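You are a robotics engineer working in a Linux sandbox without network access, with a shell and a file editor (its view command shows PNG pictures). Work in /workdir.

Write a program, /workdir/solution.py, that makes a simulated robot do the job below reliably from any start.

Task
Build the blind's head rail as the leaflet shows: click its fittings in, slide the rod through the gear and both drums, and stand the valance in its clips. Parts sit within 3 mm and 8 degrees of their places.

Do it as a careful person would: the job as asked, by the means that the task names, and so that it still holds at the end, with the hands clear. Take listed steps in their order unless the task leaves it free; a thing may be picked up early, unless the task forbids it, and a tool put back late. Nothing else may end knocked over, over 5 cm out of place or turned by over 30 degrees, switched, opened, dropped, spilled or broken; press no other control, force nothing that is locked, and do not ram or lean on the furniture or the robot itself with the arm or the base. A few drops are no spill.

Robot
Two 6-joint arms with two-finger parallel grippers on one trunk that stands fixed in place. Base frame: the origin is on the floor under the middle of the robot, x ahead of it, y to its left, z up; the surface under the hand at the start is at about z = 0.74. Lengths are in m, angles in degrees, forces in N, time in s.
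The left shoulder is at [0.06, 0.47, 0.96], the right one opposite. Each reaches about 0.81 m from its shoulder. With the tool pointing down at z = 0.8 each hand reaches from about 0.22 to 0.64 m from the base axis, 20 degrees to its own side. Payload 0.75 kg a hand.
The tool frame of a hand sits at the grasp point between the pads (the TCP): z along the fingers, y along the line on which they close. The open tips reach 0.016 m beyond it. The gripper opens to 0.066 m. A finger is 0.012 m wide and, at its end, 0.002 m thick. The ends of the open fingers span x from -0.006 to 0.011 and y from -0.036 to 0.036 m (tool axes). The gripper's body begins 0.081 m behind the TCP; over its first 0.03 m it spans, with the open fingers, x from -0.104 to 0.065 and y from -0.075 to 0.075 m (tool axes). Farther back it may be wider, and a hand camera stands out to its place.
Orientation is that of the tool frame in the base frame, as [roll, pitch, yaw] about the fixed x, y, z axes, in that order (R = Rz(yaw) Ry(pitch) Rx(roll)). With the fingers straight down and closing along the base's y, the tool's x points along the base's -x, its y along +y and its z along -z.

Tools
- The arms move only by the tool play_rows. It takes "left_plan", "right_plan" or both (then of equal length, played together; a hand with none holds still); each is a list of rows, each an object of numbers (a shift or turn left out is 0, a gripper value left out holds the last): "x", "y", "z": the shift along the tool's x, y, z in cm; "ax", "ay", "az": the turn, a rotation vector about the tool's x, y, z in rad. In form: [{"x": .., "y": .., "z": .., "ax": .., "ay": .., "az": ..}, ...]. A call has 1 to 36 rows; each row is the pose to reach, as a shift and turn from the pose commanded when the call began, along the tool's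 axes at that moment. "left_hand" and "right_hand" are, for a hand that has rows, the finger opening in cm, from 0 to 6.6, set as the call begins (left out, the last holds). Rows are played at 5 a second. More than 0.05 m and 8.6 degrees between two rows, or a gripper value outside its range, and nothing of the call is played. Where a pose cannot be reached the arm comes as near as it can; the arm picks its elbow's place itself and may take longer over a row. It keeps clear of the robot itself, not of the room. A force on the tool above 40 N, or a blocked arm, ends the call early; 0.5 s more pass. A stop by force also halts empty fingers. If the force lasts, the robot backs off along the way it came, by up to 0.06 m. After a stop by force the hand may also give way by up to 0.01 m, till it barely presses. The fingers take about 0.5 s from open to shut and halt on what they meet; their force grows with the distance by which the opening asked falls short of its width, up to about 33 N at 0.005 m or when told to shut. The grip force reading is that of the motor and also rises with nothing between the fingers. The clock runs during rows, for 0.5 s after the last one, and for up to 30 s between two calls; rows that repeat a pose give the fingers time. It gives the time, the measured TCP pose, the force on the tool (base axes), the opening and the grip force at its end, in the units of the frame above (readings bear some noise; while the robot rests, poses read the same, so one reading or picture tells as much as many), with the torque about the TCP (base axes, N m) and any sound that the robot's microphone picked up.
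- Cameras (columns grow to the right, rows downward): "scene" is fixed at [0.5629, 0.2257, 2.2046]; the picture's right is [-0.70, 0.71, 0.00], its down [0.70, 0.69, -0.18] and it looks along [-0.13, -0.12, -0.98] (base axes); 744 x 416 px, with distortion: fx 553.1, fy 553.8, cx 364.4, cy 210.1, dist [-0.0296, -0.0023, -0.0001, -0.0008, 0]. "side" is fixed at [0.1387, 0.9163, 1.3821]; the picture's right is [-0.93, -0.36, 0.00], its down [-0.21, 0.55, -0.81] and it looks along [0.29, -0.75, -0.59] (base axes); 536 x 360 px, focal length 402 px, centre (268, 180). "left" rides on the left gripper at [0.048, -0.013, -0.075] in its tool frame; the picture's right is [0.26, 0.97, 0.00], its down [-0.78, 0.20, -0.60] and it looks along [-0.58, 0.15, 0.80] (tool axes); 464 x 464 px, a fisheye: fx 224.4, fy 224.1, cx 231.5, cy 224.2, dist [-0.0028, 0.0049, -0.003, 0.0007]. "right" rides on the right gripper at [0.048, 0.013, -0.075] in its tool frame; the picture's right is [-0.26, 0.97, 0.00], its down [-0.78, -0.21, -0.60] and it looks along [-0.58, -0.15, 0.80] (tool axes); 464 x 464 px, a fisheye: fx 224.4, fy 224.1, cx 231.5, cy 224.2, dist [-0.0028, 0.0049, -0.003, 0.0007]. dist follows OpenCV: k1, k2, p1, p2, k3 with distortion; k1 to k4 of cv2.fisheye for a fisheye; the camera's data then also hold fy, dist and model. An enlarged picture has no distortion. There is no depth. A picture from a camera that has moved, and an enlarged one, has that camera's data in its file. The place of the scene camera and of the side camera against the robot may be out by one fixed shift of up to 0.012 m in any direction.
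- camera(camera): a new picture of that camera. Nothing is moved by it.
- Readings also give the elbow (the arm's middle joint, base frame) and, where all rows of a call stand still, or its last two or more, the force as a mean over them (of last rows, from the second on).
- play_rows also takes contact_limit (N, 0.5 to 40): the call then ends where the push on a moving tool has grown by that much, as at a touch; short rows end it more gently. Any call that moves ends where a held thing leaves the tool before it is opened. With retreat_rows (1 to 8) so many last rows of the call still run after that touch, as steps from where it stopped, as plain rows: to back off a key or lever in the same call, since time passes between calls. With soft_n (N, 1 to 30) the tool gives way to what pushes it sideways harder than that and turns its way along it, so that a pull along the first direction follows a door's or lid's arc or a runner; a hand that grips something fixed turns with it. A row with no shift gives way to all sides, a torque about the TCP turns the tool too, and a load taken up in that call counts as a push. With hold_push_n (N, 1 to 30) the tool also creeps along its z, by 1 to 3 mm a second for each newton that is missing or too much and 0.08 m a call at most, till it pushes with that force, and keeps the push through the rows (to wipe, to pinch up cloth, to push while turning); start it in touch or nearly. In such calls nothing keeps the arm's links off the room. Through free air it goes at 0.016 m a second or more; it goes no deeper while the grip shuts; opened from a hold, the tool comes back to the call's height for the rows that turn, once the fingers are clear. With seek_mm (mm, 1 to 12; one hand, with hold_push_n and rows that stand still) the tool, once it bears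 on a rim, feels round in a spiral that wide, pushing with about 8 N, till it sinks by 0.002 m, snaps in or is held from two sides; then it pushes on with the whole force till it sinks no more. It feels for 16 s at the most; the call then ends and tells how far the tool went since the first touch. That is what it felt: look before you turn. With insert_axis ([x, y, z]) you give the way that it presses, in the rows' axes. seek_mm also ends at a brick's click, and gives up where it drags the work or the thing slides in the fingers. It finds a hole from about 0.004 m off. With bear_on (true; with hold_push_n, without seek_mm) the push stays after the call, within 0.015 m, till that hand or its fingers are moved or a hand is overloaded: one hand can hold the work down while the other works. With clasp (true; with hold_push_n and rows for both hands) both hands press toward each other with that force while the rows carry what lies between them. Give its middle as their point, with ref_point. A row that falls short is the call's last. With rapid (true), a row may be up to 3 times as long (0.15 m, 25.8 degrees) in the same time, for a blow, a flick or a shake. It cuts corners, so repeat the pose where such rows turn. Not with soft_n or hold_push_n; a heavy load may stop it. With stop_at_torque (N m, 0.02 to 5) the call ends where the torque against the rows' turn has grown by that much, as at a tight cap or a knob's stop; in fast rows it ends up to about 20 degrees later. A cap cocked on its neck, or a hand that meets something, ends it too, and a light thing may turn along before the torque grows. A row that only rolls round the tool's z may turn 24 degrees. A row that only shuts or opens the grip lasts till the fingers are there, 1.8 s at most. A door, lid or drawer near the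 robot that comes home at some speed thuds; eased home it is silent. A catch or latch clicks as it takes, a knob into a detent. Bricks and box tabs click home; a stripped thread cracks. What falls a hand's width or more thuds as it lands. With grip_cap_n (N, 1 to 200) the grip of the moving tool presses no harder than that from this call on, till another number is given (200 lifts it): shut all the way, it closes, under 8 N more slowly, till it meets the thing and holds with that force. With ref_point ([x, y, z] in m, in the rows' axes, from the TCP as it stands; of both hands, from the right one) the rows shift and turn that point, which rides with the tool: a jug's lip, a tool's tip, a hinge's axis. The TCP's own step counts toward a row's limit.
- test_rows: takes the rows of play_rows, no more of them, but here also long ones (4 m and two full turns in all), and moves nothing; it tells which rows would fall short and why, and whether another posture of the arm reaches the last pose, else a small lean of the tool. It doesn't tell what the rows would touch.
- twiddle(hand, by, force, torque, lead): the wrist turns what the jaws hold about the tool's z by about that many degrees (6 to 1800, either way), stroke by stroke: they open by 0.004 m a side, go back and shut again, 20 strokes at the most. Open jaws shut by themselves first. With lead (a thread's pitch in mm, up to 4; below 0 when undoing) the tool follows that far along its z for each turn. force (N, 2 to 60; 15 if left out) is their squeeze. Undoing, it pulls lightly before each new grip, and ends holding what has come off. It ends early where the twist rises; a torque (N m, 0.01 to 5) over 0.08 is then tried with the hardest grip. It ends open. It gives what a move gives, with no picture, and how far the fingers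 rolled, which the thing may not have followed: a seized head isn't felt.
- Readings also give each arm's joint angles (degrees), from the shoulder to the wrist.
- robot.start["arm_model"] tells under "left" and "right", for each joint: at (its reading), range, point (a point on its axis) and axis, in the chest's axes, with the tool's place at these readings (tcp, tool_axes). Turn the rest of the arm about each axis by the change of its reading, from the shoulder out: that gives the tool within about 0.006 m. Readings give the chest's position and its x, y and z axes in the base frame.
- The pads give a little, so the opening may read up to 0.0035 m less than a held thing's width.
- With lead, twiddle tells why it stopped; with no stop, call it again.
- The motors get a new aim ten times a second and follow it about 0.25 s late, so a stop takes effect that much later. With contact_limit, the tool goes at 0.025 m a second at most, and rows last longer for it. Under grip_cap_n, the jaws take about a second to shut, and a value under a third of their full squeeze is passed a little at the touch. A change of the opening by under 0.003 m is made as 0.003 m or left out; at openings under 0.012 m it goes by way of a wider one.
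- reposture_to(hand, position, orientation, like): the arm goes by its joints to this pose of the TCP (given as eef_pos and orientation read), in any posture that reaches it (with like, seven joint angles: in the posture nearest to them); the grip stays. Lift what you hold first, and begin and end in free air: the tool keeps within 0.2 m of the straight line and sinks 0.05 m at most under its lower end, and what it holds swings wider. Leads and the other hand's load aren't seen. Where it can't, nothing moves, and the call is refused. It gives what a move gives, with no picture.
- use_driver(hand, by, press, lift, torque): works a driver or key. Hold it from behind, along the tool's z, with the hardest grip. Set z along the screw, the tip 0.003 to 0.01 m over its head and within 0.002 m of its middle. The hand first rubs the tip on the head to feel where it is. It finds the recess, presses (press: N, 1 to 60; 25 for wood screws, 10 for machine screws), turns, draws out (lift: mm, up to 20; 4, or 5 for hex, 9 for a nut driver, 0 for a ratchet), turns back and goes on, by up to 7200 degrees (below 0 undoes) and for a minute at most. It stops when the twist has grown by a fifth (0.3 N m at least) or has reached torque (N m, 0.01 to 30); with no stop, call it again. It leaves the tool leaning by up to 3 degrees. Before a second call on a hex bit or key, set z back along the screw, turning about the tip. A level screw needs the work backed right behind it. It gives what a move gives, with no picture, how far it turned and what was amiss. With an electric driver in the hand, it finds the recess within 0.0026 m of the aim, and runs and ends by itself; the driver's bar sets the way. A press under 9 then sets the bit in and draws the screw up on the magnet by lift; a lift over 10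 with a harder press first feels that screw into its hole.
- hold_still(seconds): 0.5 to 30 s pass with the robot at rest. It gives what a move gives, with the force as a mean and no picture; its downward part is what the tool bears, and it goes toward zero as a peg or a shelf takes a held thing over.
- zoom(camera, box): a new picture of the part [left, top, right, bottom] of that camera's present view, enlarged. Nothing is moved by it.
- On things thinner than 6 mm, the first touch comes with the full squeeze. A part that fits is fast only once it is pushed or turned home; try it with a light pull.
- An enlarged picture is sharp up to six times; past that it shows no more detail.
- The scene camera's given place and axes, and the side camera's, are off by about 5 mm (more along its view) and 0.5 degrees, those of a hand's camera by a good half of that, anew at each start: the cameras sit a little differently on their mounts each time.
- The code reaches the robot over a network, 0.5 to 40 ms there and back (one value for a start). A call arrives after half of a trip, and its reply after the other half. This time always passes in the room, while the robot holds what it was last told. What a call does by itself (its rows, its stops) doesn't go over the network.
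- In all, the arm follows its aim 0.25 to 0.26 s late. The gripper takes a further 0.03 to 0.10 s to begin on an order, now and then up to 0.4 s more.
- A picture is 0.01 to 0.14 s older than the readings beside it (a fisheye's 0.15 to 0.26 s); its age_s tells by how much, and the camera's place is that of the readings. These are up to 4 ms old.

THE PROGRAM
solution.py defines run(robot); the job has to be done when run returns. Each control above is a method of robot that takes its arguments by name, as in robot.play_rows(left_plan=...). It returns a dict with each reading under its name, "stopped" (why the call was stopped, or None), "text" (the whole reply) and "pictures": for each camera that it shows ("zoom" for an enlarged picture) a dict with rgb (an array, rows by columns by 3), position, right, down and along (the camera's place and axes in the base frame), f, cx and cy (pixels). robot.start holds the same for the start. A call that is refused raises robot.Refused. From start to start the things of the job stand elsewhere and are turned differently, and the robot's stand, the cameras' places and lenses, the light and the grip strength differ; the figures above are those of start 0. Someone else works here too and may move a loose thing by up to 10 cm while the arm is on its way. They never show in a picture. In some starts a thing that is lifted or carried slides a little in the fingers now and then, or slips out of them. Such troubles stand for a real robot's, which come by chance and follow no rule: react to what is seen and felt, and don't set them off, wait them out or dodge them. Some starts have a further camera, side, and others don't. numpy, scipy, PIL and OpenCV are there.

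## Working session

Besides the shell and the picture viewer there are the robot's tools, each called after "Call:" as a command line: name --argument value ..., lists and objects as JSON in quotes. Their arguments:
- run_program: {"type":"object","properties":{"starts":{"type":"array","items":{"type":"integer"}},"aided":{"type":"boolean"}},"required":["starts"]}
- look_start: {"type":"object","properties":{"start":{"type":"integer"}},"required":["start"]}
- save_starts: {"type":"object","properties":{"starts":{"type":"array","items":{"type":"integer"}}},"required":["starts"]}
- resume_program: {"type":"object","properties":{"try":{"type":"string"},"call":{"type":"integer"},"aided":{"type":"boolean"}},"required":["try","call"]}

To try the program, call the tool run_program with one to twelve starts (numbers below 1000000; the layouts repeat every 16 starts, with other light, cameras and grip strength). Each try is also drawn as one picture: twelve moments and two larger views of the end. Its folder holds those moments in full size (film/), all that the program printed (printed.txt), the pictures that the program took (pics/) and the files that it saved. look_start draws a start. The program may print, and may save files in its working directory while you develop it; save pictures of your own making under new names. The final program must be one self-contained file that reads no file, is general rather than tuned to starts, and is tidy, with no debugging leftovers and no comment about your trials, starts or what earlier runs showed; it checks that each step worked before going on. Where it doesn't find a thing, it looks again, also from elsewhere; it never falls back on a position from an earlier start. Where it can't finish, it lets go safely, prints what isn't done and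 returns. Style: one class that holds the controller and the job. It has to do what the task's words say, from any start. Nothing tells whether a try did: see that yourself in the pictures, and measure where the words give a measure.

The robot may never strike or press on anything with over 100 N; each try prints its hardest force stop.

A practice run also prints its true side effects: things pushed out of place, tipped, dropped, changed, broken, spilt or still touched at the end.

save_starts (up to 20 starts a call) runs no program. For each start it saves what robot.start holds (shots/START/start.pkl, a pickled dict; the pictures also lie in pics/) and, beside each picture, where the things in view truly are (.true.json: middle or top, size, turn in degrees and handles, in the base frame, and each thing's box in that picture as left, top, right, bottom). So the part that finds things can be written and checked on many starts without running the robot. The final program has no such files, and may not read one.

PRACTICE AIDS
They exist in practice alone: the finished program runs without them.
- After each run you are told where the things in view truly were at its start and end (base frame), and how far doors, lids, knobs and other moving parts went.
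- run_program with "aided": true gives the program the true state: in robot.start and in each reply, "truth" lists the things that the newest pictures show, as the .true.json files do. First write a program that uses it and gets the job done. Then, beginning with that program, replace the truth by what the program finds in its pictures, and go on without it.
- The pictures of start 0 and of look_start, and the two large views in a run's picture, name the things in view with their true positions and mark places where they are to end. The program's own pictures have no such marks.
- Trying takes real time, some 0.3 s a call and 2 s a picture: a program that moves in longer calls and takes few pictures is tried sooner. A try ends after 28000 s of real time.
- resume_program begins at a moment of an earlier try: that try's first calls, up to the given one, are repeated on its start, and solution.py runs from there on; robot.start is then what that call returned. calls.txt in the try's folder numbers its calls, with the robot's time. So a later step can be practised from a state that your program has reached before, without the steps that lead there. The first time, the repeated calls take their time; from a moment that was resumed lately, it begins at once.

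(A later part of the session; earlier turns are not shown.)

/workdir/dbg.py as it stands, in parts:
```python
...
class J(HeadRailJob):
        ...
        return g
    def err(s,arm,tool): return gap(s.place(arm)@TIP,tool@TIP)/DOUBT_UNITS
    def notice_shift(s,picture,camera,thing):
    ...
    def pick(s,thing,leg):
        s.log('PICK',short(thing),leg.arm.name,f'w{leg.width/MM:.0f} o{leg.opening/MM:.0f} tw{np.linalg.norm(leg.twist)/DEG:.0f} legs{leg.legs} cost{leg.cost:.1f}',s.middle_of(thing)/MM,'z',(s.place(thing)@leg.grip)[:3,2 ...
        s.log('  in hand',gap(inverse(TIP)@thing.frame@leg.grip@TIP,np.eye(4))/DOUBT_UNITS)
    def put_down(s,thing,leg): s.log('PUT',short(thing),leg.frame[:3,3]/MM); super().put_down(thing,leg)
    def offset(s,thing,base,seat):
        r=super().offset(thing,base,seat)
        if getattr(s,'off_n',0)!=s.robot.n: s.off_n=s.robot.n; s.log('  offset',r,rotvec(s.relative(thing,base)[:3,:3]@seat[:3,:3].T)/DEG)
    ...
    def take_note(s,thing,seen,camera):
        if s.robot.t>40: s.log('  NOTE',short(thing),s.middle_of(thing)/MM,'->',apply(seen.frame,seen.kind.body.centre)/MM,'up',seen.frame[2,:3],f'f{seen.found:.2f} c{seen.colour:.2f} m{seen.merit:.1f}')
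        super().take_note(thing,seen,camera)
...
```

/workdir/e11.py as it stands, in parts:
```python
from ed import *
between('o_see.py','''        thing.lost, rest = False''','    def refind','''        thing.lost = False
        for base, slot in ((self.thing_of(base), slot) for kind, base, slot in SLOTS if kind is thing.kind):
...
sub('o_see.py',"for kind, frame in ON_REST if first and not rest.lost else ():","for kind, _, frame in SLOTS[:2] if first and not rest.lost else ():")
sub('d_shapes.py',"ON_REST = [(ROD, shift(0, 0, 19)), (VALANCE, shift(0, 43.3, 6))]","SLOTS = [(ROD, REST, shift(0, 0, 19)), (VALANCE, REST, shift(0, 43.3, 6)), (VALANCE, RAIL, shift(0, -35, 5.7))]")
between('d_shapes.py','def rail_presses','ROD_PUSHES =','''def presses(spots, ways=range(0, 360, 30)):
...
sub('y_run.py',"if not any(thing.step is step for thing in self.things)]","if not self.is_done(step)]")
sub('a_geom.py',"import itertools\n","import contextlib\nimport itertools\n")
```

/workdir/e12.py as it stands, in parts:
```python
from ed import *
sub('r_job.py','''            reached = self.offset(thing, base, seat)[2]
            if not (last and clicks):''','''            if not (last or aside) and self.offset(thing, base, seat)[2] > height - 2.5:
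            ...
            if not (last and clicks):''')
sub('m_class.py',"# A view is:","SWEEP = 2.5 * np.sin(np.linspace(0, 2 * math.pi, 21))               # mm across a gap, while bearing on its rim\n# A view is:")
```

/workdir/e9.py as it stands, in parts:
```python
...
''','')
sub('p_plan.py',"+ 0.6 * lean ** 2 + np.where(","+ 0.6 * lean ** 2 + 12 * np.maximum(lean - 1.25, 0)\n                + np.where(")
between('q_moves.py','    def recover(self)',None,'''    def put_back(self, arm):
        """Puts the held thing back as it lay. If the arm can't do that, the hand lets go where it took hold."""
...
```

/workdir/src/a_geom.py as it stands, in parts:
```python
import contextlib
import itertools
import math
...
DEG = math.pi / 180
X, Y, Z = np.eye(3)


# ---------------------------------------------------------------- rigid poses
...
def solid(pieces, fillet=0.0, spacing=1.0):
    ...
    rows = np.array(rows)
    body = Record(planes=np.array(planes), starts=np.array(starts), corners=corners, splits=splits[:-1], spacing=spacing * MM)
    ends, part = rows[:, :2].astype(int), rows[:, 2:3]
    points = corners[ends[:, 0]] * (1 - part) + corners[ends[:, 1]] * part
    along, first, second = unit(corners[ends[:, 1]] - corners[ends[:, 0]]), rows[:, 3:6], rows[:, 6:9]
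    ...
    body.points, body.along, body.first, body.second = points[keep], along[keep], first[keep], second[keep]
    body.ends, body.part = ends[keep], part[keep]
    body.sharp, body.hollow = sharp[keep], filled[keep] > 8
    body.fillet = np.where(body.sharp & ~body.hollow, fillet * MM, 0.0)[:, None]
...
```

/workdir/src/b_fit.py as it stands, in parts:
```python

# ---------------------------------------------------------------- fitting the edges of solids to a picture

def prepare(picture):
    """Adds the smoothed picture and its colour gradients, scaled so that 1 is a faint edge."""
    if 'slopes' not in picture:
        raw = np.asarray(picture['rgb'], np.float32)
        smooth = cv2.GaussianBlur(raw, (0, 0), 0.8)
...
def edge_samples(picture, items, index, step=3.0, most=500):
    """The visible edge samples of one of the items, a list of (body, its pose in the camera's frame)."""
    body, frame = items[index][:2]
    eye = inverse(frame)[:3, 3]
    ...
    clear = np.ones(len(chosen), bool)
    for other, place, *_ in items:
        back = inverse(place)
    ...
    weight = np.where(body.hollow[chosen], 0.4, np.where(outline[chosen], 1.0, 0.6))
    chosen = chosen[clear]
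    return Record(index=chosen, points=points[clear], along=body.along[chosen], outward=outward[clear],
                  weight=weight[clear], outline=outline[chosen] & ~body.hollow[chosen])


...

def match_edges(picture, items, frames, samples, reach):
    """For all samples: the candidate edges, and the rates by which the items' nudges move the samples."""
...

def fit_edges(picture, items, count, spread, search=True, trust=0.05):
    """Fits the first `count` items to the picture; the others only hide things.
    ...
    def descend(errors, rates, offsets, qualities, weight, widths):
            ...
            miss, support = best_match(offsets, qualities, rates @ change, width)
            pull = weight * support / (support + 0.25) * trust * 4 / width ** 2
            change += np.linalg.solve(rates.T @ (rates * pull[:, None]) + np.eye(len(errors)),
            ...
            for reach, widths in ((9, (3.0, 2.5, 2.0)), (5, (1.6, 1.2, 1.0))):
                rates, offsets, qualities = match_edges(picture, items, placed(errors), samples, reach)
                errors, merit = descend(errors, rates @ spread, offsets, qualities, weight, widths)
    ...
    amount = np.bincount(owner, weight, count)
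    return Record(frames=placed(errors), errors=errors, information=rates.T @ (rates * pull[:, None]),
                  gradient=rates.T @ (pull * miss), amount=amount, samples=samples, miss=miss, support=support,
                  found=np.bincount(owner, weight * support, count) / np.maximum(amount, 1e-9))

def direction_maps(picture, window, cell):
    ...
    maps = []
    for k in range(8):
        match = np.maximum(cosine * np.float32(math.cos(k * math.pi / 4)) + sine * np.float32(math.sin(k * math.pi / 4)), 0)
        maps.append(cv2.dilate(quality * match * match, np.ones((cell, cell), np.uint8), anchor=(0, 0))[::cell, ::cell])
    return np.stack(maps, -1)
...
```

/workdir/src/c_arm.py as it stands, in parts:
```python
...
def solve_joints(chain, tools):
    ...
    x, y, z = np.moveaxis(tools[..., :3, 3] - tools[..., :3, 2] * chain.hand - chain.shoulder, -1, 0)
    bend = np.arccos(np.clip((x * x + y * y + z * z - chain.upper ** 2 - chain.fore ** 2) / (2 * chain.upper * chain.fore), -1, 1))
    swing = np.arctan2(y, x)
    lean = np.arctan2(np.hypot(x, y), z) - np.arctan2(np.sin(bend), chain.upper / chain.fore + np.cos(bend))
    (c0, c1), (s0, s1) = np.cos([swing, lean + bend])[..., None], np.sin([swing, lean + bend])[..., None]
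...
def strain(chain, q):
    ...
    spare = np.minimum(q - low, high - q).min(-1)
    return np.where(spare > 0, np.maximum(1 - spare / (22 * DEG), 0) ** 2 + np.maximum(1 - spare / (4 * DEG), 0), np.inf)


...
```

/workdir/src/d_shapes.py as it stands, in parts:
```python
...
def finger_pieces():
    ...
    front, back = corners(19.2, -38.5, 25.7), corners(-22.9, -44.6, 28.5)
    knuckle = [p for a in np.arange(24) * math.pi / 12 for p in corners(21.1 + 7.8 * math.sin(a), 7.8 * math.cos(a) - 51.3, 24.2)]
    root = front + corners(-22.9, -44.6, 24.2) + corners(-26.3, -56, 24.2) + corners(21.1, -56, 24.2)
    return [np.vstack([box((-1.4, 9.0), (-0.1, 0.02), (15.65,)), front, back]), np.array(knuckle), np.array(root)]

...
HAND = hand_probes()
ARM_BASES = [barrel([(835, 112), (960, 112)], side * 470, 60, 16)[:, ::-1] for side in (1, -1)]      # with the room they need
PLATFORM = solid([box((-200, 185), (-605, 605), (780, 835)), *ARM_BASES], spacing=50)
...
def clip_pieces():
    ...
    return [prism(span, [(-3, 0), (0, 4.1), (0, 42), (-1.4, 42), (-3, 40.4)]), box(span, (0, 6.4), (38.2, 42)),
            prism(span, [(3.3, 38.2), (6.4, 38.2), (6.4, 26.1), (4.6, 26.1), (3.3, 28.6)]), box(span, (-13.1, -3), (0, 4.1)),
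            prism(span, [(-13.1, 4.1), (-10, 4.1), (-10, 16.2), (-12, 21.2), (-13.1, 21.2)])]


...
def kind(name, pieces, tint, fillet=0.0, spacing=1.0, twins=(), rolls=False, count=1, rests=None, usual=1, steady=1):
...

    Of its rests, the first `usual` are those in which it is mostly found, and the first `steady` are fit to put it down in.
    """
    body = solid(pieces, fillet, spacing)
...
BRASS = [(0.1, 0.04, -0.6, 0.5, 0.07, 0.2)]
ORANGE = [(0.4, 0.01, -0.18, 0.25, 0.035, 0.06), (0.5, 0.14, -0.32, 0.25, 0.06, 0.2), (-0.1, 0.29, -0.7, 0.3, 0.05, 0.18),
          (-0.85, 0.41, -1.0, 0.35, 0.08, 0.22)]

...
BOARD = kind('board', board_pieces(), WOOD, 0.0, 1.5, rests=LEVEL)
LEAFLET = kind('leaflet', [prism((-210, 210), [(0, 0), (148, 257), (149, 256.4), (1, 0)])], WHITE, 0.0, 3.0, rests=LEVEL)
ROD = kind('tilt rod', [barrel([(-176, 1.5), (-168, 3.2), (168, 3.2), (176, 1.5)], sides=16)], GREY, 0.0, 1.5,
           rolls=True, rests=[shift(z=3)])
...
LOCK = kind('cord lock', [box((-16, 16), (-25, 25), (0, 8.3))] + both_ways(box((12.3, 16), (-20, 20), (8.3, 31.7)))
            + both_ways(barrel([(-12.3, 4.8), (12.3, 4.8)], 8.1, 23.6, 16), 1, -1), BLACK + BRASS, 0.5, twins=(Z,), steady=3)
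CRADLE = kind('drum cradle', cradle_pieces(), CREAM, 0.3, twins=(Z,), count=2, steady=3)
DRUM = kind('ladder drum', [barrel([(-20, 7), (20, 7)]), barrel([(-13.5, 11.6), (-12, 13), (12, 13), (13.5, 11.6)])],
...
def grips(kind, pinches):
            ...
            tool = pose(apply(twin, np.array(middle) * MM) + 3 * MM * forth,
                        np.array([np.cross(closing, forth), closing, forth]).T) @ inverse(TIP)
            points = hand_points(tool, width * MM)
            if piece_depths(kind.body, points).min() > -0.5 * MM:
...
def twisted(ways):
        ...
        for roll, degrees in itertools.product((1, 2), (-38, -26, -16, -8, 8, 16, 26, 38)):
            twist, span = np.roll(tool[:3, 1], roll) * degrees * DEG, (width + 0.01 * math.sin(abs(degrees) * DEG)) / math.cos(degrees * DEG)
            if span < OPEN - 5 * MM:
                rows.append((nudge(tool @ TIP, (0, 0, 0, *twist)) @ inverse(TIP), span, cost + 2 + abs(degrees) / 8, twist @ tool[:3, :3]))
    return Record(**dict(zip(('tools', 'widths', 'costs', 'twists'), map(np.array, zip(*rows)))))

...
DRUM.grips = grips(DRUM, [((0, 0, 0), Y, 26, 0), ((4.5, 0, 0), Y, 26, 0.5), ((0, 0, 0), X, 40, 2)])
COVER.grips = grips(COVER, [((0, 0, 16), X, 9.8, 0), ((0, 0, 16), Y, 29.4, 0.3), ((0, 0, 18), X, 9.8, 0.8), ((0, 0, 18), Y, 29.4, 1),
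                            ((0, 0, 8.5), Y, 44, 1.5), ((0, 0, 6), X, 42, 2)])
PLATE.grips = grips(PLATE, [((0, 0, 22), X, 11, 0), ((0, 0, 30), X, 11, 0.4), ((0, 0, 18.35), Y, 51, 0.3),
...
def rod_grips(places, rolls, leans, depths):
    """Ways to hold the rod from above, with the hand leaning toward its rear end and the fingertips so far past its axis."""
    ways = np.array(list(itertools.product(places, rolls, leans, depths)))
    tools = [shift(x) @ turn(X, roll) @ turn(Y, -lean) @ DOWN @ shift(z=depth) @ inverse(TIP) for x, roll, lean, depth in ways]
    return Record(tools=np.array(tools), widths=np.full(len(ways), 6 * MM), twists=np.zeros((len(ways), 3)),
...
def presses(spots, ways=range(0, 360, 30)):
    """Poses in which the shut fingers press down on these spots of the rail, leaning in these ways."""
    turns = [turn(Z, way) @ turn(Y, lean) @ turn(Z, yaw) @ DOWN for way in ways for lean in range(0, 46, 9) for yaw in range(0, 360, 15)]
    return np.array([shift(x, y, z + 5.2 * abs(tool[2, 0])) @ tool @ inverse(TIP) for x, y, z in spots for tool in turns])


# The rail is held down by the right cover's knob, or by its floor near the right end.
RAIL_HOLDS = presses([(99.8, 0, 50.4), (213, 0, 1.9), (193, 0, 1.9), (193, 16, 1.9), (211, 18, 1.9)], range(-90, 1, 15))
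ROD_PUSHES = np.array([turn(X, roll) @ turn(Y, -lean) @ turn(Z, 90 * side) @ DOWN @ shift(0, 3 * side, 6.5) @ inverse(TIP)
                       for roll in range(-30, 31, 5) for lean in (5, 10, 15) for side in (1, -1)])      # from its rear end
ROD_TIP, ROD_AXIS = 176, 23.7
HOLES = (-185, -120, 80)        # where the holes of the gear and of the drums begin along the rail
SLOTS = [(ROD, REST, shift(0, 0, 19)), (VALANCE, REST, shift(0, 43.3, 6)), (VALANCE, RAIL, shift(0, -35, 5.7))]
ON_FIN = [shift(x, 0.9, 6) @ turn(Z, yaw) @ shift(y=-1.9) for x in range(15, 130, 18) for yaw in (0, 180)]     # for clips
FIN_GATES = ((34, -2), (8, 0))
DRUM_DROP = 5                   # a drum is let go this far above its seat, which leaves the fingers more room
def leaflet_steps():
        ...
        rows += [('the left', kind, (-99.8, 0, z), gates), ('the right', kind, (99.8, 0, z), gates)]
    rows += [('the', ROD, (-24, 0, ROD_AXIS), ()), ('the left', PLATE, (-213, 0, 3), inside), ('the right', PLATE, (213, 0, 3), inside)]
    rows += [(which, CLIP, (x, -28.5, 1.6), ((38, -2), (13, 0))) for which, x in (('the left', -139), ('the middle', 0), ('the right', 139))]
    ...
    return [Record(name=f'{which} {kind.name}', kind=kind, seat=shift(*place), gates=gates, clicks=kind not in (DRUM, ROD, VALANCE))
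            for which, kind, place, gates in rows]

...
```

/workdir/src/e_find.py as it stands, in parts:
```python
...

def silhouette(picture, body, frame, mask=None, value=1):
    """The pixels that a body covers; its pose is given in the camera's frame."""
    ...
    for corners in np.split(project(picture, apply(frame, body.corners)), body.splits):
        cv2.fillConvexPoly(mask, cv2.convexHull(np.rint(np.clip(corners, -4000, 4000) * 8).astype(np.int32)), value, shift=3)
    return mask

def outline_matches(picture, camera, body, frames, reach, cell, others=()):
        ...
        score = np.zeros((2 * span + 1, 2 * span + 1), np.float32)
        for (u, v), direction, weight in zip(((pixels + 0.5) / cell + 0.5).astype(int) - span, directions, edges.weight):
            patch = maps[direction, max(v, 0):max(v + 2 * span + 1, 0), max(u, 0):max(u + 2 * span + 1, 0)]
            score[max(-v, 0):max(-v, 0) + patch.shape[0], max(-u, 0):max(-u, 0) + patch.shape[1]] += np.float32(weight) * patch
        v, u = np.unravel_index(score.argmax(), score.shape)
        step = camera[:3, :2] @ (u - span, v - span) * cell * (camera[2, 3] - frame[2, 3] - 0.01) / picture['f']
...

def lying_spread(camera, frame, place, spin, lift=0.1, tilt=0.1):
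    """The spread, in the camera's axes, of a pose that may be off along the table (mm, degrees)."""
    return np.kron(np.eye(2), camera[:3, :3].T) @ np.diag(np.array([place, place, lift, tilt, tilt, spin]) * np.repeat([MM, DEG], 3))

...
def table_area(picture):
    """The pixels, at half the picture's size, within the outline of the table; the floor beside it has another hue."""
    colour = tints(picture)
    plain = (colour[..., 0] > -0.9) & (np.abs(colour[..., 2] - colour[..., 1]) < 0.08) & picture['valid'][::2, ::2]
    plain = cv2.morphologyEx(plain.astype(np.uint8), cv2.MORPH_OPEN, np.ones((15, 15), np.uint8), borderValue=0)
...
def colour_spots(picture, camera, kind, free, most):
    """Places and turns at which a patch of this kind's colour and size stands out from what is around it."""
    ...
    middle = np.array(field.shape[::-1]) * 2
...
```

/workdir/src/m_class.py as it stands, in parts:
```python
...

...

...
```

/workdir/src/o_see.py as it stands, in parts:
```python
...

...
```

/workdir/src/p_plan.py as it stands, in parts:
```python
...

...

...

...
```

```bash
cd /workdir && python3 mk.py && cp solution.py /tmp/old_solution.py && python3 - <<'E'
from ed import *
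# a_geom
sub('a_geom.py','import contextlib\n','''"""Builds a blind's head rail with two arms.

The parts are known as solids. The scene camera finds them by colour and outline. Before each grasp and each narrow gap,
a hand's camera measures them closely, by fitting their edges to its picture; that also shows how far the soft arms are
from their readings. A planner picks the hands and grips, and puts a part down on its way if it needs turning over.
"""
import contextlib
''')
sub('a_geom.py','''    body = Record(planes=np.array(planes), starts=np.array(starts), corners=corners, splits=splits[:-1], spacing=spacing * MM)
''','''    body = Record(planes=np.array(planes), starts=np.array(starts), corners=corners, splits=splits[:-1],
                  spacing=spacing * MM)
''')
sub('a_geom.py','    body.ends, body.part = ends[keep], part[keep]\n','')
# b_fit
sub('b_fit.py','''    for k in range(8):
        match = np.maximum(cosine * np.float32(math.cos(k * math.pi / 4)) + sine * np.float32(math.sin(k * math.pi / 4)), 0)
''','''    for angle in np.arange(8) * math.pi / 4:
        match = np.maximum(cosine * np.float32(math.cos(angle)) + sine * np.float32(math.sin(angle)), 0)
''')
sub('b_fit.py','''    chosen = chosen[clear]
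    return Record(index=chosen, points=points[clear], along=body.along[chosen], outward=outward[clear],
                  weight=weight[clear], outline=outline[chosen] & ~body.hollow[chosen])
''','''    return Record(points=points[clear], along=body.along[chosen[clear]], outward=outward[clear], weight=weight[clear])
''')
sub('b_fit.py','def match_edges(picture, items, frames,','def match_edges(picture, frames,')
sub('b_fit.py','match_edges(picture, items, placed','match_edges(picture, placed',2)
sub('b_fit.py','''    return Record(frames=placed(errors), errors=errors, information=rates.T @ (rates * pull[:, None]),
                  gradient=rates.T @ (pull * miss), amount=amount, samples=samples, miss=miss, support=support,
''','''    return Record(frames=placed(errors), information=rates.T @ (rates * pull[:, None]),
                  gradient=rates.T @ (pull * miss), amount=amount, samples=samples,
''')
sub('b_fit.py','spread, search=True, trust=0.05):','spread, search=True):')
sub('b_fit.py','trust * 4','EDGE_TRUST',3)
sub('b_fit.py','''to a picture

def prepare''','''to a picture

EDGE_TRUST = 0.2                # what one edge sample counts, as its neighbours tell much the same


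def prepare''')
sub('b_fit.py','body, frame = items[index][:2]','body, frame = items[index]')
sub('b_fit.py','for other, place, *_ in items:','for other, place in items:')
# c_arm
sub('c_arm.py','''    bend = np.arccos(np.clip((x * x + y * y + z * z - chain.upper ** 2 - chain.fore ** 2) / (2 * chain.upper * chain.fore), -1, 1))
    swing = np.arctan2(y, x)
''','''    cosine = (x * x + y * y + z * z - chain.upper ** 2 - chain.fore ** 2) / (2 * chain.upper * chain.fore)
    swing, bend = np.arctan2(y, x), np.arccos(np.clip(cosine, -1, 1))
''')
sub('c_arm.py','''    return np.where(spare > 0, np.maximum(1 - spare / (22 * DEG), 0) ** 2 + np.maximum(1 - spare / (4 * DEG), 0), np.inf)
''','''    cost = np.maximum(1 - spare / (22 * DEG), 0) ** 2 + np.maximum(1 - spare / (4 * DEG), 0)
    return np.where(spare > 0, cost, np.inf)
''')
# d_shapes
sub('d_shapes.py','''    knuckle = [p for a in np.arange(24) * math.pi / 12 for p in corners(21.1 + 7.8 * math.sin(a), 7.8 * math.cos(a) - 51.3, 24.2)]
''','''    knuckle = [p for a in np.arange(24) * math.pi / 12
               for p in corners(21.1 + 7.8 * math.sin(a), 7.8 * math.cos(a) - 51.3, 24.2)]
''')
sub('d_shapes.py','''[:, ::-1] for side in (1, -1)]      # with the room they need''','''[:, ::-1] for side in (1, -1)]''')
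sub('d_shapes.py','''(3.3, 28.6)]), box(span, (-13.1, -3), (0, 4.1)),
''','''(3.3, 28.6)]),
            box(span, (-13.1, -3), (0, 4.1)),
''')
sub('d_shapes.py','''    Of its rests, the first `usual` are those in which it is mostly found, and the first `steady` are fit to put it down in.
''','''    It is mostly found in the first `usual` of its rests, and may be put down in the first `steady`.
''')
sub('d_shapes.py','''ORANGE = [(0.4, 0.01, -0.18, 0.25, 0.035, 0.06), (0.5, 0.14, -0.32, 0.25, 0.06, 0.2), (-0.1, 0.29, -0.7, 0.3, 0.05, 0.18),
          (-0.85''','''ORANGE = [(0.4, 0.01, -0.18, 0.25, 0.035, 0.06), (0.5, 0.14, -0.32, 0.25, 0.06, 0.2),
          (-0.1, 0.29, -0.7, 0.3, 0.05, 0.18), (-0.85''')
sub('d_shapes.py','''(1, 0)])], WHITE, 0.0, 3.0, rests=LEVEL)''','''(1, 0)])], WHITE, 0.0, 3.0,
               rests=LEVEL)''')
sub('d_shapes.py','''1, -1), BLACK + BRASS, 0.5, twins=(Z,), steady=3)''','''1, -1), BLACK + BRASS, 0.5,
            twins=(Z,), steady=3)''')
between('d_shapes.py','            twist, span = np.roll','    return Record(**dict','''            twist, angle = np.roll(tool[:3, 1], roll) * degrees * DEG, abs(degrees) * DEG
            span = (width + 0.01 * math.sin(angle)) / math.cos(angle)
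            if span < OPEN - 5 * MM:
                askew = nudge(tool @ TIP, (0, 0, 0, *twist)) @ inverse(TIP)
                rows.append((askew, span, cost + 2 + abs(degrees) / 8, twist @ tool[:3, :3]))
''')
sub('d_shapes.py','''((0, 0, 18), X, 9.8, 0.8), ((0, 0, 18), Y, 29.4, 1),
                            ((0, 0, 8.5)''','''((0, 0, 18), X, 9.8, 0.8),
                            ((0, 0, 18), Y, 29.4, 1), ((0, 0, 8.5)''')
sub('d_shapes.py','''Ways to hold the rod from above, with the hand leaning toward its rear end and the fingertips so far past its axis.''','''Ways to hold the rod from above, leaning toward its rear end, with the fingertips so far past its axis.''')
sub('d_shapes.py','''@ inverse(TIP) for x, roll, lean, depth in ways]''','''@ inverse(TIP)
             for x, roll, lean, depth in ways]''')
sub('d_shapes.py','''@ DOWN for way in ways for lean in range(0, 46, 9) for yaw in range(0, 360, 15)]
    return np.array([shift(x, y, z + 5.2 * abs(tool[2, 0])) @ tool @ inverse(TIP) for x, y, z in spots for tool in turns])''','''@ DOWN
             for way in ways for lean in range(0, 46, 9) for yaw in range(0, 360, 15)]
    return np.array([shift(x, y, z + 5.2 * abs(tool[2, 0])) @ tool @ inverse(TIP)
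                     for x, y, z in spots for tool in turns])''')
between('d_shapes.py','ROD_PUSHES = ','ROD_TIP, ROD_AXIS','''# The shut fingers push the rod in these poses about its rear end.
ROD_PUSHES = np.array([turn(X, roll) @ turn(Y, -lean) @ turn(Z, 90 * side) @ DOWN @ shift(0, 3 * side, 6.5)
                       for roll in range(-30, 31, 5) for lean in (5, 10, 15) for side in (1, -1)]) @ inverse(TIP)
''')
sub('d_shapes.py','''ON_FIN = [shift(x, 0.9, 6) @ turn(Z, yaw) @ shift(y=-1.9) for x in range(15, 130, 18) for yaw in (0, 180)]     # for clips
''','''# A clip can wait on the board's fin for a new grip.
ON_FIN = [shift(x, 0.9, 6) @ turn(Z, yaw) @ shift(y=-1.9) for x in range(15, 130, 18) for yaw in (0, 180)]
''')
between('d_shapes.py',"    rows += [('the', ROD","            for which, kind, place, gates in rows]","""    rows += [('the', ROD, (-24, 0, ROD_AXIS), ())]
    rows += [('the left', PLATE, (-213, 0, 3), inside), ('the right', PLATE, (213, 0, 3), inside)]
    for which, x in (('the left', -139), ('the middle', 0), ('the right', 139)):
        rows += [(which, CLIP, (x, -28.5, 1.6), ((38, -2), (13, 0)))]
    rows += [('the', VALANCE, (0, -35, 5.7), ((38, -3), (17, 0.5)))]
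    return [Record(name=f'{which} {kind.name}', kind=kind, seat=shift(*place), gates=gates,
                   clicks=kind not in (DRUM, ROD, VALANCE))
""")
# e_find
sub('e_find.py','''        cv2.fillConvexPoly(mask, cv2.convexHull(np.rint(np.clip(corners, -4000, 4000) * 8).astype(np.int32)), value, shift=3)
''','''        eighths = np.rint(np.clip(corners, -4000, 4000) * 8).astype(np.int32)
        cv2.fillConvexPoly(mask, cv2.convexHull(eighths), 1, shift=3)
''')
sub('e_find.py','frame, mask=None, value=1):','frame, mask=None):')
between('e_find.py','        for (u, v), direction, weight in zip','        v, u = np.unravel_index(score','''        corners = ((pixels + 0.5) / cell + 0.5).astype(int) - span
        for (u, v), direction, weight in zip(corners, directions, np.float32(edges.weight)):
            patch = maps[direction, max(v, 0):max(v + 2 * span + 1, 0), max(u, 0):max(u + 2 * span + 1, 0)]
            score[max(-v, 0):, max(-u, 0):][:patch.shape[0], :patch.shape[1]] += weight * patch
''')
sub('e_find.py','''    return np.kron(np.eye(2), camera[:3, :3].T) @ np.diag(np.array([place, place, lift, tilt, tilt, spin]) * np.repeat([MM, DEG], 3))''','''    return np.kron(np.eye(2), camera[:3, :3].T) @ np.diag((place, place, lift, tilt, tilt, spin) * STEP_UNITS)''')
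sub('e_find.py','def lying_spread(camera, frame, place','def lying_spread(camera, place')
sub('e_find.py','lying_spread(camera, frame, 2','lying_spread(camera, 2')
sub('a_geom.py','X, Y, Z = np.eye(3)\n','X, Y, Z = np.eye(3)\nDOUBT_UNITS = np.repeat([MM, DEG], 3)       # of how far a pose may be off: three shifts, then three turns\n')
sub('e_find.py','STEP_UNITS','DOUBT_UNITS')
sub('m_class.py','DOUBT_UNITS = np.repeat([MM, DEG], 3)\n','')
sub('e_find.py','''    field = cv2.resize((likeness(picture, kind) - 0.3 * kind.long) * free, None, fx=0.5, fy=0.5, interpolation=cv2.INTER_AREA)
''','''    field = (likeness(picture, kind) - 0.3 * kind.long) * free
    field = cv2.resize(field, None, fx=0.5, fy=0.5, interpolation=cv2.INTER_AREA)
''')
sub('e_find.py','''        left, top, width, height = cv2.boundingRect(np.vstack([cv2.findNonZero(ring), [[middle // 4]]]).astype(np.int32))''','''        left, top, width, height = cv2.boundingRect(np.int32(np.vstack([cv2.findNonZero(ring), [[middle // 4]]])))''')
between('e_find.py','                colour = float(likeness','    return best','''                inside = shape[::2, ::2] > 0
                colour = float(likeness(picture, kind)[inside & free].sum() / (inside.sum() + 1))
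                merit = math.sqrt(fit.amount[0]) * (fit.found[0] - 0.22) * min(colour / 0.35, 1)
                merit *= 1 if rank < kind.usual else 0.85
                if best is None or merit > best.merit:
                    best = Record(kind=kind, frame=camera @ fit.frames[0], merit=merit, match=match, shape=shape,
                                  leaning=leaning)
''')
between('e_find.py','    colour = tints(picture)\n    wooden','                 for spot, yaw in colour_spots','''    light, red, blue = tints(picture).transpose(2, 0, 1)
    wooden = (cv2.dilate(under, margin)[::2, ::2] > 0) & (red < 0.2 - 0.17 * light) & (blue < 0)
    free = ((cv2.dilate(taken, margin) == 0) & picture['valid'])[::2, ::2] & ~wooden & table_area(picture)
    sightings = [sighting(picture, camera, kind, spot, yaw, known, free)
                 for kind in {kind.name: kind for kind in wanted}.values()
''')
# m_class
sub('m_class.py','''        self.things = [self.add_node(pose((0.35, 0.15, TABLE)), None, np.zeros(6), kind=kind, lost=True, step=None, found=1)
''','''        somewhere = pose((0.35, 0.15, TABLE))
        self.things = [self.add_node(somewhere, None, np.zeros(6), kind=kind, lost=True, step=None, found=1)
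''')
sub('m_class.py','''        self.trace(arm, [nudge(here, way * share) for share in (*(np.arange(1, count) / count), 1 - 0.3 / count, 1)], point, opening)''','''        shares = (*(np.arange(1, count) / count), 1 - 0.3 / count, 1)
        self.trace(arm, [nudge(here, way * share) for share in shares], point, opening)''')
# n_know
sub('n_know.py','''                out[:, node.at:node.at + 6] = np.kron(np.eye(2), parent[:3, :3])
                out[:3, node.at + 3:node.at + 6] = cross_matrix(apply(parent, node.frame[:3, 3]) - point) @ parent[:3, :3]
''','''                lever = apply(parent, node.frame[:3, 3]) - point
                out[:, node.at:node.at + 6] = np.kron(np.eye(2), parent[:3, :3])
                out[:3, node.at + 3:node.at + 6] = cross_matrix(lever) @ parent[:3, :3]
''')
# o_see
sub('o_see.py','''        others = [thing for thing in self.things if thing not in things and not thing.lost and thing.kind is not LEAFLET]''','''        others = [thing for thing in self.things if not (thing in things or thing.lost or thing.kind is LEAFLET)]''')
sub('o_see.py','''            behind = [other for other in together if other is not thing and other.kind.long and thing.parent in self.arms]''','''            held = thing.parent in self.arms
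            behind = [other for other in together if held and other is not thing and other.kind.long]''')
sub('o_see.py','''            strokes = project(picture, apply(frame, edges.points[:, None] + edges.along[:, None] * [[-2 * MM], [2 * MM]]))
            cv2.polylines(faint, list(np.rint(strokes).astype(np.int32)), False, 300, 3)''','''            strokes = apply(frame, edges.points[:, None] + edges.along[:, None] * [[-2 * MM], [2 * MM]])
            cv2.polylines(faint, list(np.rint(project(picture, strokes)).astype(np.int32)), False, 300, 3)''')
sub('o_see.py','''Lets the thing's pose go if the picture shows it clearly better some way off: slid in the fingers, or pushed.''','''Lets the thing's pose go if the picture clearly shows it some way off: slid in the fingers, or pushed.''')
sub('o_see.py','''        if moved is not None and moved.found[0] > max(expected.found[0] + 0.08, 0.35) and moved.amount[0] > 0.7 * expected.amount[0]:''','''        if (moved is not None and moved.found[0] > max(expected.found[0] + 0.08, 0.35)
                and moved.amount[0] > 0.7 * expected.amount[0]):''')
between('o_see.py',"        light = np.log(sample","        return steps.max()","""        pixels = project(picture, apply(self.relative(valance, arm.camera), line))
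        light = np.log(sample(picture['smooth'], pixels).mean(1) + 4)
        steps = light[12:] - light[:-12]
        frame = shift(along[steps.argmax() + 6]) @ valance.frame
        self.restate(valance, self.rail, frame, (0.7, 0.3, 0.3, 0.5, 0.1, 0.1))
""")
sub('o_see.py','''        pixels = project(whole, apply(inverse(camera), box(np.arange(*area[:2], 0.01), np.arange(*area[2:], 0.01), (TABLE + 0.01,))))''','''        grid = box(np.arange(*area[:2], 0.01), np.arange(*area[2:], 0.01), (TABLE + 0.01,))
        pixels = project(whole, apply(inverse(camera), grid))''')
sub('o_see.py','''        doubt = (2, 2, 3, 8, 8, 3) if seen.leaning else (2, 1, 0.1, 0.1, 0.1, 0.3) if seen.kind.long else (0.8, 0.8, 0.1, 0.1, 0.1, 2)
''','''        doubt = (2, 1, 0.1, 0.1, 0.1, 0.3) if seen.kind.long else (0.8, 0.8, 0.1, 0.1, 0.1, 2)
''')
sub('o_see.py','''seen.frame @ twin, doubt)''','''seen.frame @ twin, (2, 2, 3, 8, 8, 3) if seen.leaning else doubt)''')
sub('o_see.py','''        self.refind(view, [thing for thing in self.things if thing.lost and thing.kind in (LEAFLET, ROD, VALANCE)], small)''','''        self.refind(view, [thing for thing in map(self.thing_of, (LEAFLET, ROD, VALANCE)) if thing.lost], small)''')
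# p_plan
sub('p_plan.py','''        while len(spots) < most and room.max() > 0:
            spots.append(grid[np.argmax(room - 0.01 * np.linalg.norm(grid - self.place(self.rail)[:3, 3], axis=1) - (room <= 0))])''','''        far = np.linalg.norm(grid - self.place(self.rail)[:3, 3], axis=1)
        while len(spots) < most and room.max() > 0:
            spots.append(grid[np.argmax(room - 0.01 * far - (room <= 0))])''')
sub('p_plan.py','''Poses in which the thing can wait for a new grip: one list for each of its rests, then those on the board's fin.''','''Poses in which the thing can wait for a new grip: a list for each of its rests, then one for the fin.''')
sub('p_plan.py','''        others = self.obstacles([thing, board])
        return [*lying, [frame for frame in hanging if clearance(apply(frame, thing.kind.body.corners), others).min() > 0.008]]''','''        others, corners = self.obstacles([thing, board]), thing.kind.body.corners
        return [*lying, [frame for frame in hanging if clearance(apply(frame, corners), others).min() > 0.008]]''')
sub('p_plan.py','''The thing's tools, widths, costs and twists: of its proper grips, then of twisted ones or of the one it is in.''','''Tools, widths, costs and twists: of the thing's proper grips, then of twisted ones or of the one it is in.''')
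sub('p_plan.py','''for care in (1, 2.5)] for tool, width in zip(tools, widths)])''','''for care in (1, 2.5)]
                             for tool, width in zip(tools, widths)])''')
sub('p_plan.py','''                (pick, put), used = way[:2], grip[way[0]] // 2
''','''                (pick, put), used = way[:2], grip[way[0]] // 2
                sweep = np.vstack([hand_points(stations[at[k]] @ tools[grip[k] // 2], openings[k] or 0) for k in way])
''')
sub('p_plan.py','''cost=min(totals), legs=len(way) // 2,
                              sweep=np.vstack([hand_points(stations[at[k]] @ tools[grip[k] // 2], openings[k] or 0) for k in way]))''','''cost=min(totals), sweep=sweep)''')
sub('p_plan.py','''        return self.plan(thing, goals, True) or (None if thing.parent in self.arms else self.plan(thing, goals, True, True))''','''        leg = self.plan(thing, goals, detours=True)
        return leg if leg or thing.parent in self.arms else self.plan(thing, goals, detours=True, rough=True)''')
sub('p_plan.py','''            reach = np.min([np.linalg.norm((seats + move - arm.chain.shoulder)[:, :2], axis=1) for arm in self.arms], axis=0)
            return np.linalg.norm(np.maximum(reach - 0.6, 0))''','''            reaches = [np.linalg.norm((seats + move - arm.chain.shoulder)[:, :2], axis=1) for arm in self.arms]
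            return np.linalg.norm(np.maximum(np.minimum(*reaches) - 0.6, 0))''')
sub('p_plan.py','''        here = np.zeros(3)
        for move in sorted(box(np.arange(-0.04, 0.001, 0.004), np.arange(-0.04, 0.041, 0.004), (0,)), key=stretch):
            if stretch(move) < stretch(here) - 0.012 and np.linalg.norm(move) <= 0.04 and (rooms(move) > rooms(here) - MM).all():''','''        here, moves = np.zeros(3), box(np.arange(-0.04, 0.001, 0.004), np.arange(-0.04, 0.041, 0.004), (0,))
        for move in sorted(moves[np.linalg.norm(moves, axis=1) <= 0.04], key=stretch):
            if stretch(move) < stretch(here) - 0.012 and (rooms(move) > rooms(here) - MM).all():''')
# q_moves
sub('q_moves.py','''        path[:-1, 1] -= np.maximum(lifts - 1.5 * DEG * np.abs(np.arange(count) - np.arange(count)[:, None]), 0).max(1)[:-1]''','''        apart = np.abs(np.arange(count) - np.arange(count)[:, None])
        path[:-1, 1] -= np.maximum(lifts - 1.5 * DEG * apart, 0).max(1)[:-1]''')
sub('q_moves.py','''Brings the tool over this pose, at least at the cruising height; if alone, with the other arm out of the way.''','''Brings the tool over this pose at the cruising height or more; if alone, with the other arm parked.''')
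sub('q_moves.py','''        over = apply(self.place(thing), thing.kind.body.corners)[:, 2].max() - hand_points(tool, arm.opening)[:, 2].min()
        self.glide(arm, pose((over + 0.004) * Z) @ tool)''','''        top = apply(self.place(thing), thing.kind.body.corners)[:, 2].max()
        self.glide(arm, pose((top - hand_points(tool, arm.opening)[:, 2].min() + 0.004) * Z) @ tool)''')
between('q_moves.py','        settled = gap(','        self.loosen(thing, (0.8','''        settled = gap(inverse(self.place(arm) @ TIP) @ tool @ TIP, np.eye(4)) * (1, 0, 1, 0, 1, 0)
        settled[3:] += 0.7 * twist
        frame = nudge(TIP, settled) @ inverse(tool @ TIP) @ self.place(thing)
        self.restate(thing, arm, frame, (0, 0, 0, *(0.4 * twist / DEG)))
''')
# r_job
between('r_job.py','        return [self.place(self.rail) @ shift(z=DRUM_DROP','\n    def offset','''        rolls = range(-15, 16, 5) if step.kind.rolls else (0,)
        seat = self.place(self.rail) @ shift(z=DRUM_DROP * (step.kind is DRUM)) @ step.seat
        return [seat @ turn(Z, yaw) @ turn(X, roll) for yaw in yaws for roll in rolls]
''')
sub('r_job.py','''Lowers the held thing onto the base gate by gate. Where it catches, it is lifted, measured anew and tried again."""''','''Lowers the held thing onto the base gate by gate, lets go, and tells whether it shows in its seat.

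        Where it catches, it is lifted, measured anew and tried again; from the top, if it has turned in the fingers.
        """''')
sub('r_job.py','''            thing.lost = not self.look(self.hover_over(self.middle_of(thing)), [self.rail, thing], self.middle_of(thing))[1]''','''            middle = self.middle_of(thing)
            thing.lost = not self.look(self.hover_over(middle), [self.rail, thing], middle)[1]''')
sub('r_job.py','''Comes down on the rail with shut fingers, in the easiest of these poses on it, and stays there with this force.''','''Comes down on the rail with shut fingers, in the easiest of these poses, and stays there with this force.''')
sub('r_job.py','''Moves the held rod along the holes' axis until its front end is this far along the rail. Gives how far it got.''','''Moves the held rod along the holes' axis till its front end is this far along. Gives how far it got.''')
sub('r_job.py','''        self.glide(arm, self.place(self.rail) @ shift(tip - ROD_TIP, feel[0], ROD_AXIS + feel[1]) @ turn(X, roll) @ inverse(rod.frame),
                   step, apply(rod.frame, ROD_TIP * MM * X))''','''        frame = self.place(self.rail) @ shift(tip - ROD_TIP, feel[0], ROD_AXIS + feel[1]) @ turn(X, roll)
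        self.glide(arm, frame @ inverse(rod.frame), step, apply(rod.frame, ROD_TIP * MM * X))''')
sub('r_job.py','''Feels the rod into a drum and on, in short steps: a hard push on a rod that sticks would unlatch the fittings.''','''Feels the rod into a drum and on, in short steps: a hard push on a stuck rod would unlatch the fittings.''')
sub('r_job.py','''Slides the held rod through the gear under the other hand's eye, then through the left drum with the rail held.''','''Slides the held rod through the gear under the other hand's eye, then, the rail held, through a drum.''')
sub('r_job.py','''Takes the rod and slides it in from the left till the fingers are at the gear. If that fails, it is drawn out again.''','''Takes the rod and slides it in from the left till the fingers are at the gear, or else draws it out again.''')
sub('r_job.py','''Pushes the rod's rear end with shut fingers till its front end, beyond the right drum, stops at the cord lock.''','''Pushes the rod's rear end with shut fingers till its front end stops at the cord lock.''')
s=open('dbg.py').read()
s=s.replace(' legs{leg.legs}',' final{int(leg.final)}').replace("f'f{seen.found:.2f} c{seen.colour:.2f} m{seen.merit:.1f}'","f'm{seen.merit:.1f}'")
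open('dbg.py','w').write(s)
E
python3 mk.py; awk 'length>120 {print FILENAME":"FNR": "$0}' src/[a-y]_*.py; python3 - <<'E'
import sys; sys.path.insert(0,'/tmp'); sys.path.insert(0,'/workdir')
import numpy as np, old_solution as O, solution as N
for k in ['GEAR','LOCK','CRADLE','DRUM','COVER','PLATE','CLIP','ROD','VALANCE','RAIL']:
    a,b=getattr(O,k),getattr(N,k)
    assert np.allclose(a.grips.tools,b.grips.tools) and np.allclose(a.body.points,b.body.points) and np.allclose(a.tint,b.tint)
a,b=O.twisted(O.CLIP.grips),N.twisted(N.CLIP.grips)
for k in vars(a): assert np.allclose(getattr(a,k),getattr(b,k))
assert np.allclose(O.ROD_PUSHES,N.ROD_PUSHES) and np.allclose(O.RAIL_HOLDS,N.RAIL_HOLDS)
for s,t in zip(O.STEPS,N.STEPS): assert s.name==t.name and np.allclose(s.seat,t.seat) and s.gates==t.gates and s.clicks==t.clicks
print('same',len(N.STEPS))
E
```

```text
same 15
```

```bash
cd /workdir && cat > lint.py <<'E'
import ast,builtins,symtable,re
src=open('solution.py').read(); tree=ast.parse(src)
top=symtable.symtable(src,'s','exec'); G={s.get_name() for s in top.get_symbols() if s.is_assigned() or s.is_imported() or s.is_namespace()}
used=set()
def walk(t):
    free=set()
    for c in t.get_children(): free|=walk(c)
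    for s in t.get_symbols():
        n=s.get_name()
        if s.is_global() or t is top:
            if s.is_referenced():
                used.add(n)
                if n not in G and not hasattr(builtins,n): print('undefined',n,t.get_name())
        elif t.get_type()=='function' and s.is_local() and not s.is_referenced() and n not in free and n not in('_','self') and not n.startswith('.'): print('unused local',n,t.get_name(),t.get_lineno())
    return {s.get_name() for s in t.get_symbols() if s.is_free()}|{n for n in free if n not in [s.get_name() for s in t.get_symbols() if s.is_local()]}
walk(top)
print('unused globals',G-used)
cls=[n for n in tree.body if isinstance(n,ast.ClassDef)]
M={f.name for f in cls[0].body if isinstance(f,ast.FunctionDef)}
A={n.attr for n in ast.walk(tree) if isinstance(n,ast.Attribute) and isinstance(n.ctx,ast.Load)}
print('unused methods',M-A, 'classes',len(cls))
K={k.arg for n in ast.walk(tree) if isinstance(n,ast.Call) and getattr(n.func,'id','')=='Record' for k in n.keywords}|{n.attr for n in ast.walk(tree) if isinstance(n,ast.Attribute) and isinstance(n.ctx,ast.Store)}
print('unread fields',K-A)
S={n.attr for n in ast.walk(tree) if isinstance(n,ast.Attribute) and getattr(n.value,'id','')=='self'}
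print('unknown self attrs',S-M-K)
print('lines',src.count('\n'),'long',sum(len(l)>120 for l in src.splitlines()))
E
python3 lint.py; cat x6.py
```

```text
unused local ys box 82
unused local zs box 82
unused local outline prism 86
unused local y barrel 91
unused local z barrel 91
unused local angles barrel 91
unused local slope genexpr 288
unused local step visible 336
unused local most visible 336
unused local scene visible 336
unused local scatter coarse_guesses 402
unused local y0 hand_probes 550
unused local y1 hand_probes 550
unused local turns presses 759
unused local rest sighting 946
unused local free find_things 973
unused local somewhere __init__ 1009
unused local start bear_down 1146
unused local torques bear_down 1146
unused local arm fingers 1275
unused local but screens 1279
unused local back fit 1290
unused local back in_view 1312
unused local least measure 1318
unused local held look 1346
unused local but obstacles 1521
unused local spots stations 1567
unused local others stations 1567
unused local corners stations 1567
unused local rest stations 1567
unused local near ways_to_hold 1576
unused local tool plan 1588
unused local width plan 1588
unused local sweep places_aside 1680
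unused local rest places_aside 1680
unused local move rooms 1698
unused local others standing_places 1707
unused local line standing_places 1707
unused local rolls seats 1854
unused local seat seats 1854
unused local lined_up start_rod 2073
unused globals {'run', 'finger_pieces', 'side'}
unused methods {'__init__'} classes 1
unread fields {None, 'twists'}
unknown self attrs set()
lines 2225 long 0
def run(robot):
    j=J(robot); t0=time.time()
    try:
        j.prepare(); j.checkpoint('prep')
        for k,step in enumerate(STEPS): j.carry_out(step); j.checkpoint(f's{k}')
        for arm in j.arms: j.park(arm)
        j.log('DONE')
    except Exception: j.log(traceback.format_exc())
    j.log('real',time.time()-t0,'cpu',time.process_time())
```

```bash
cd /workdir && mkdir -p bak/src_ctx12b && cp src/* bak/src_ctx12b/ && python3 mk.py dbg.py x6.py && python3 -c "import solution"
```

```text
(no output)
```

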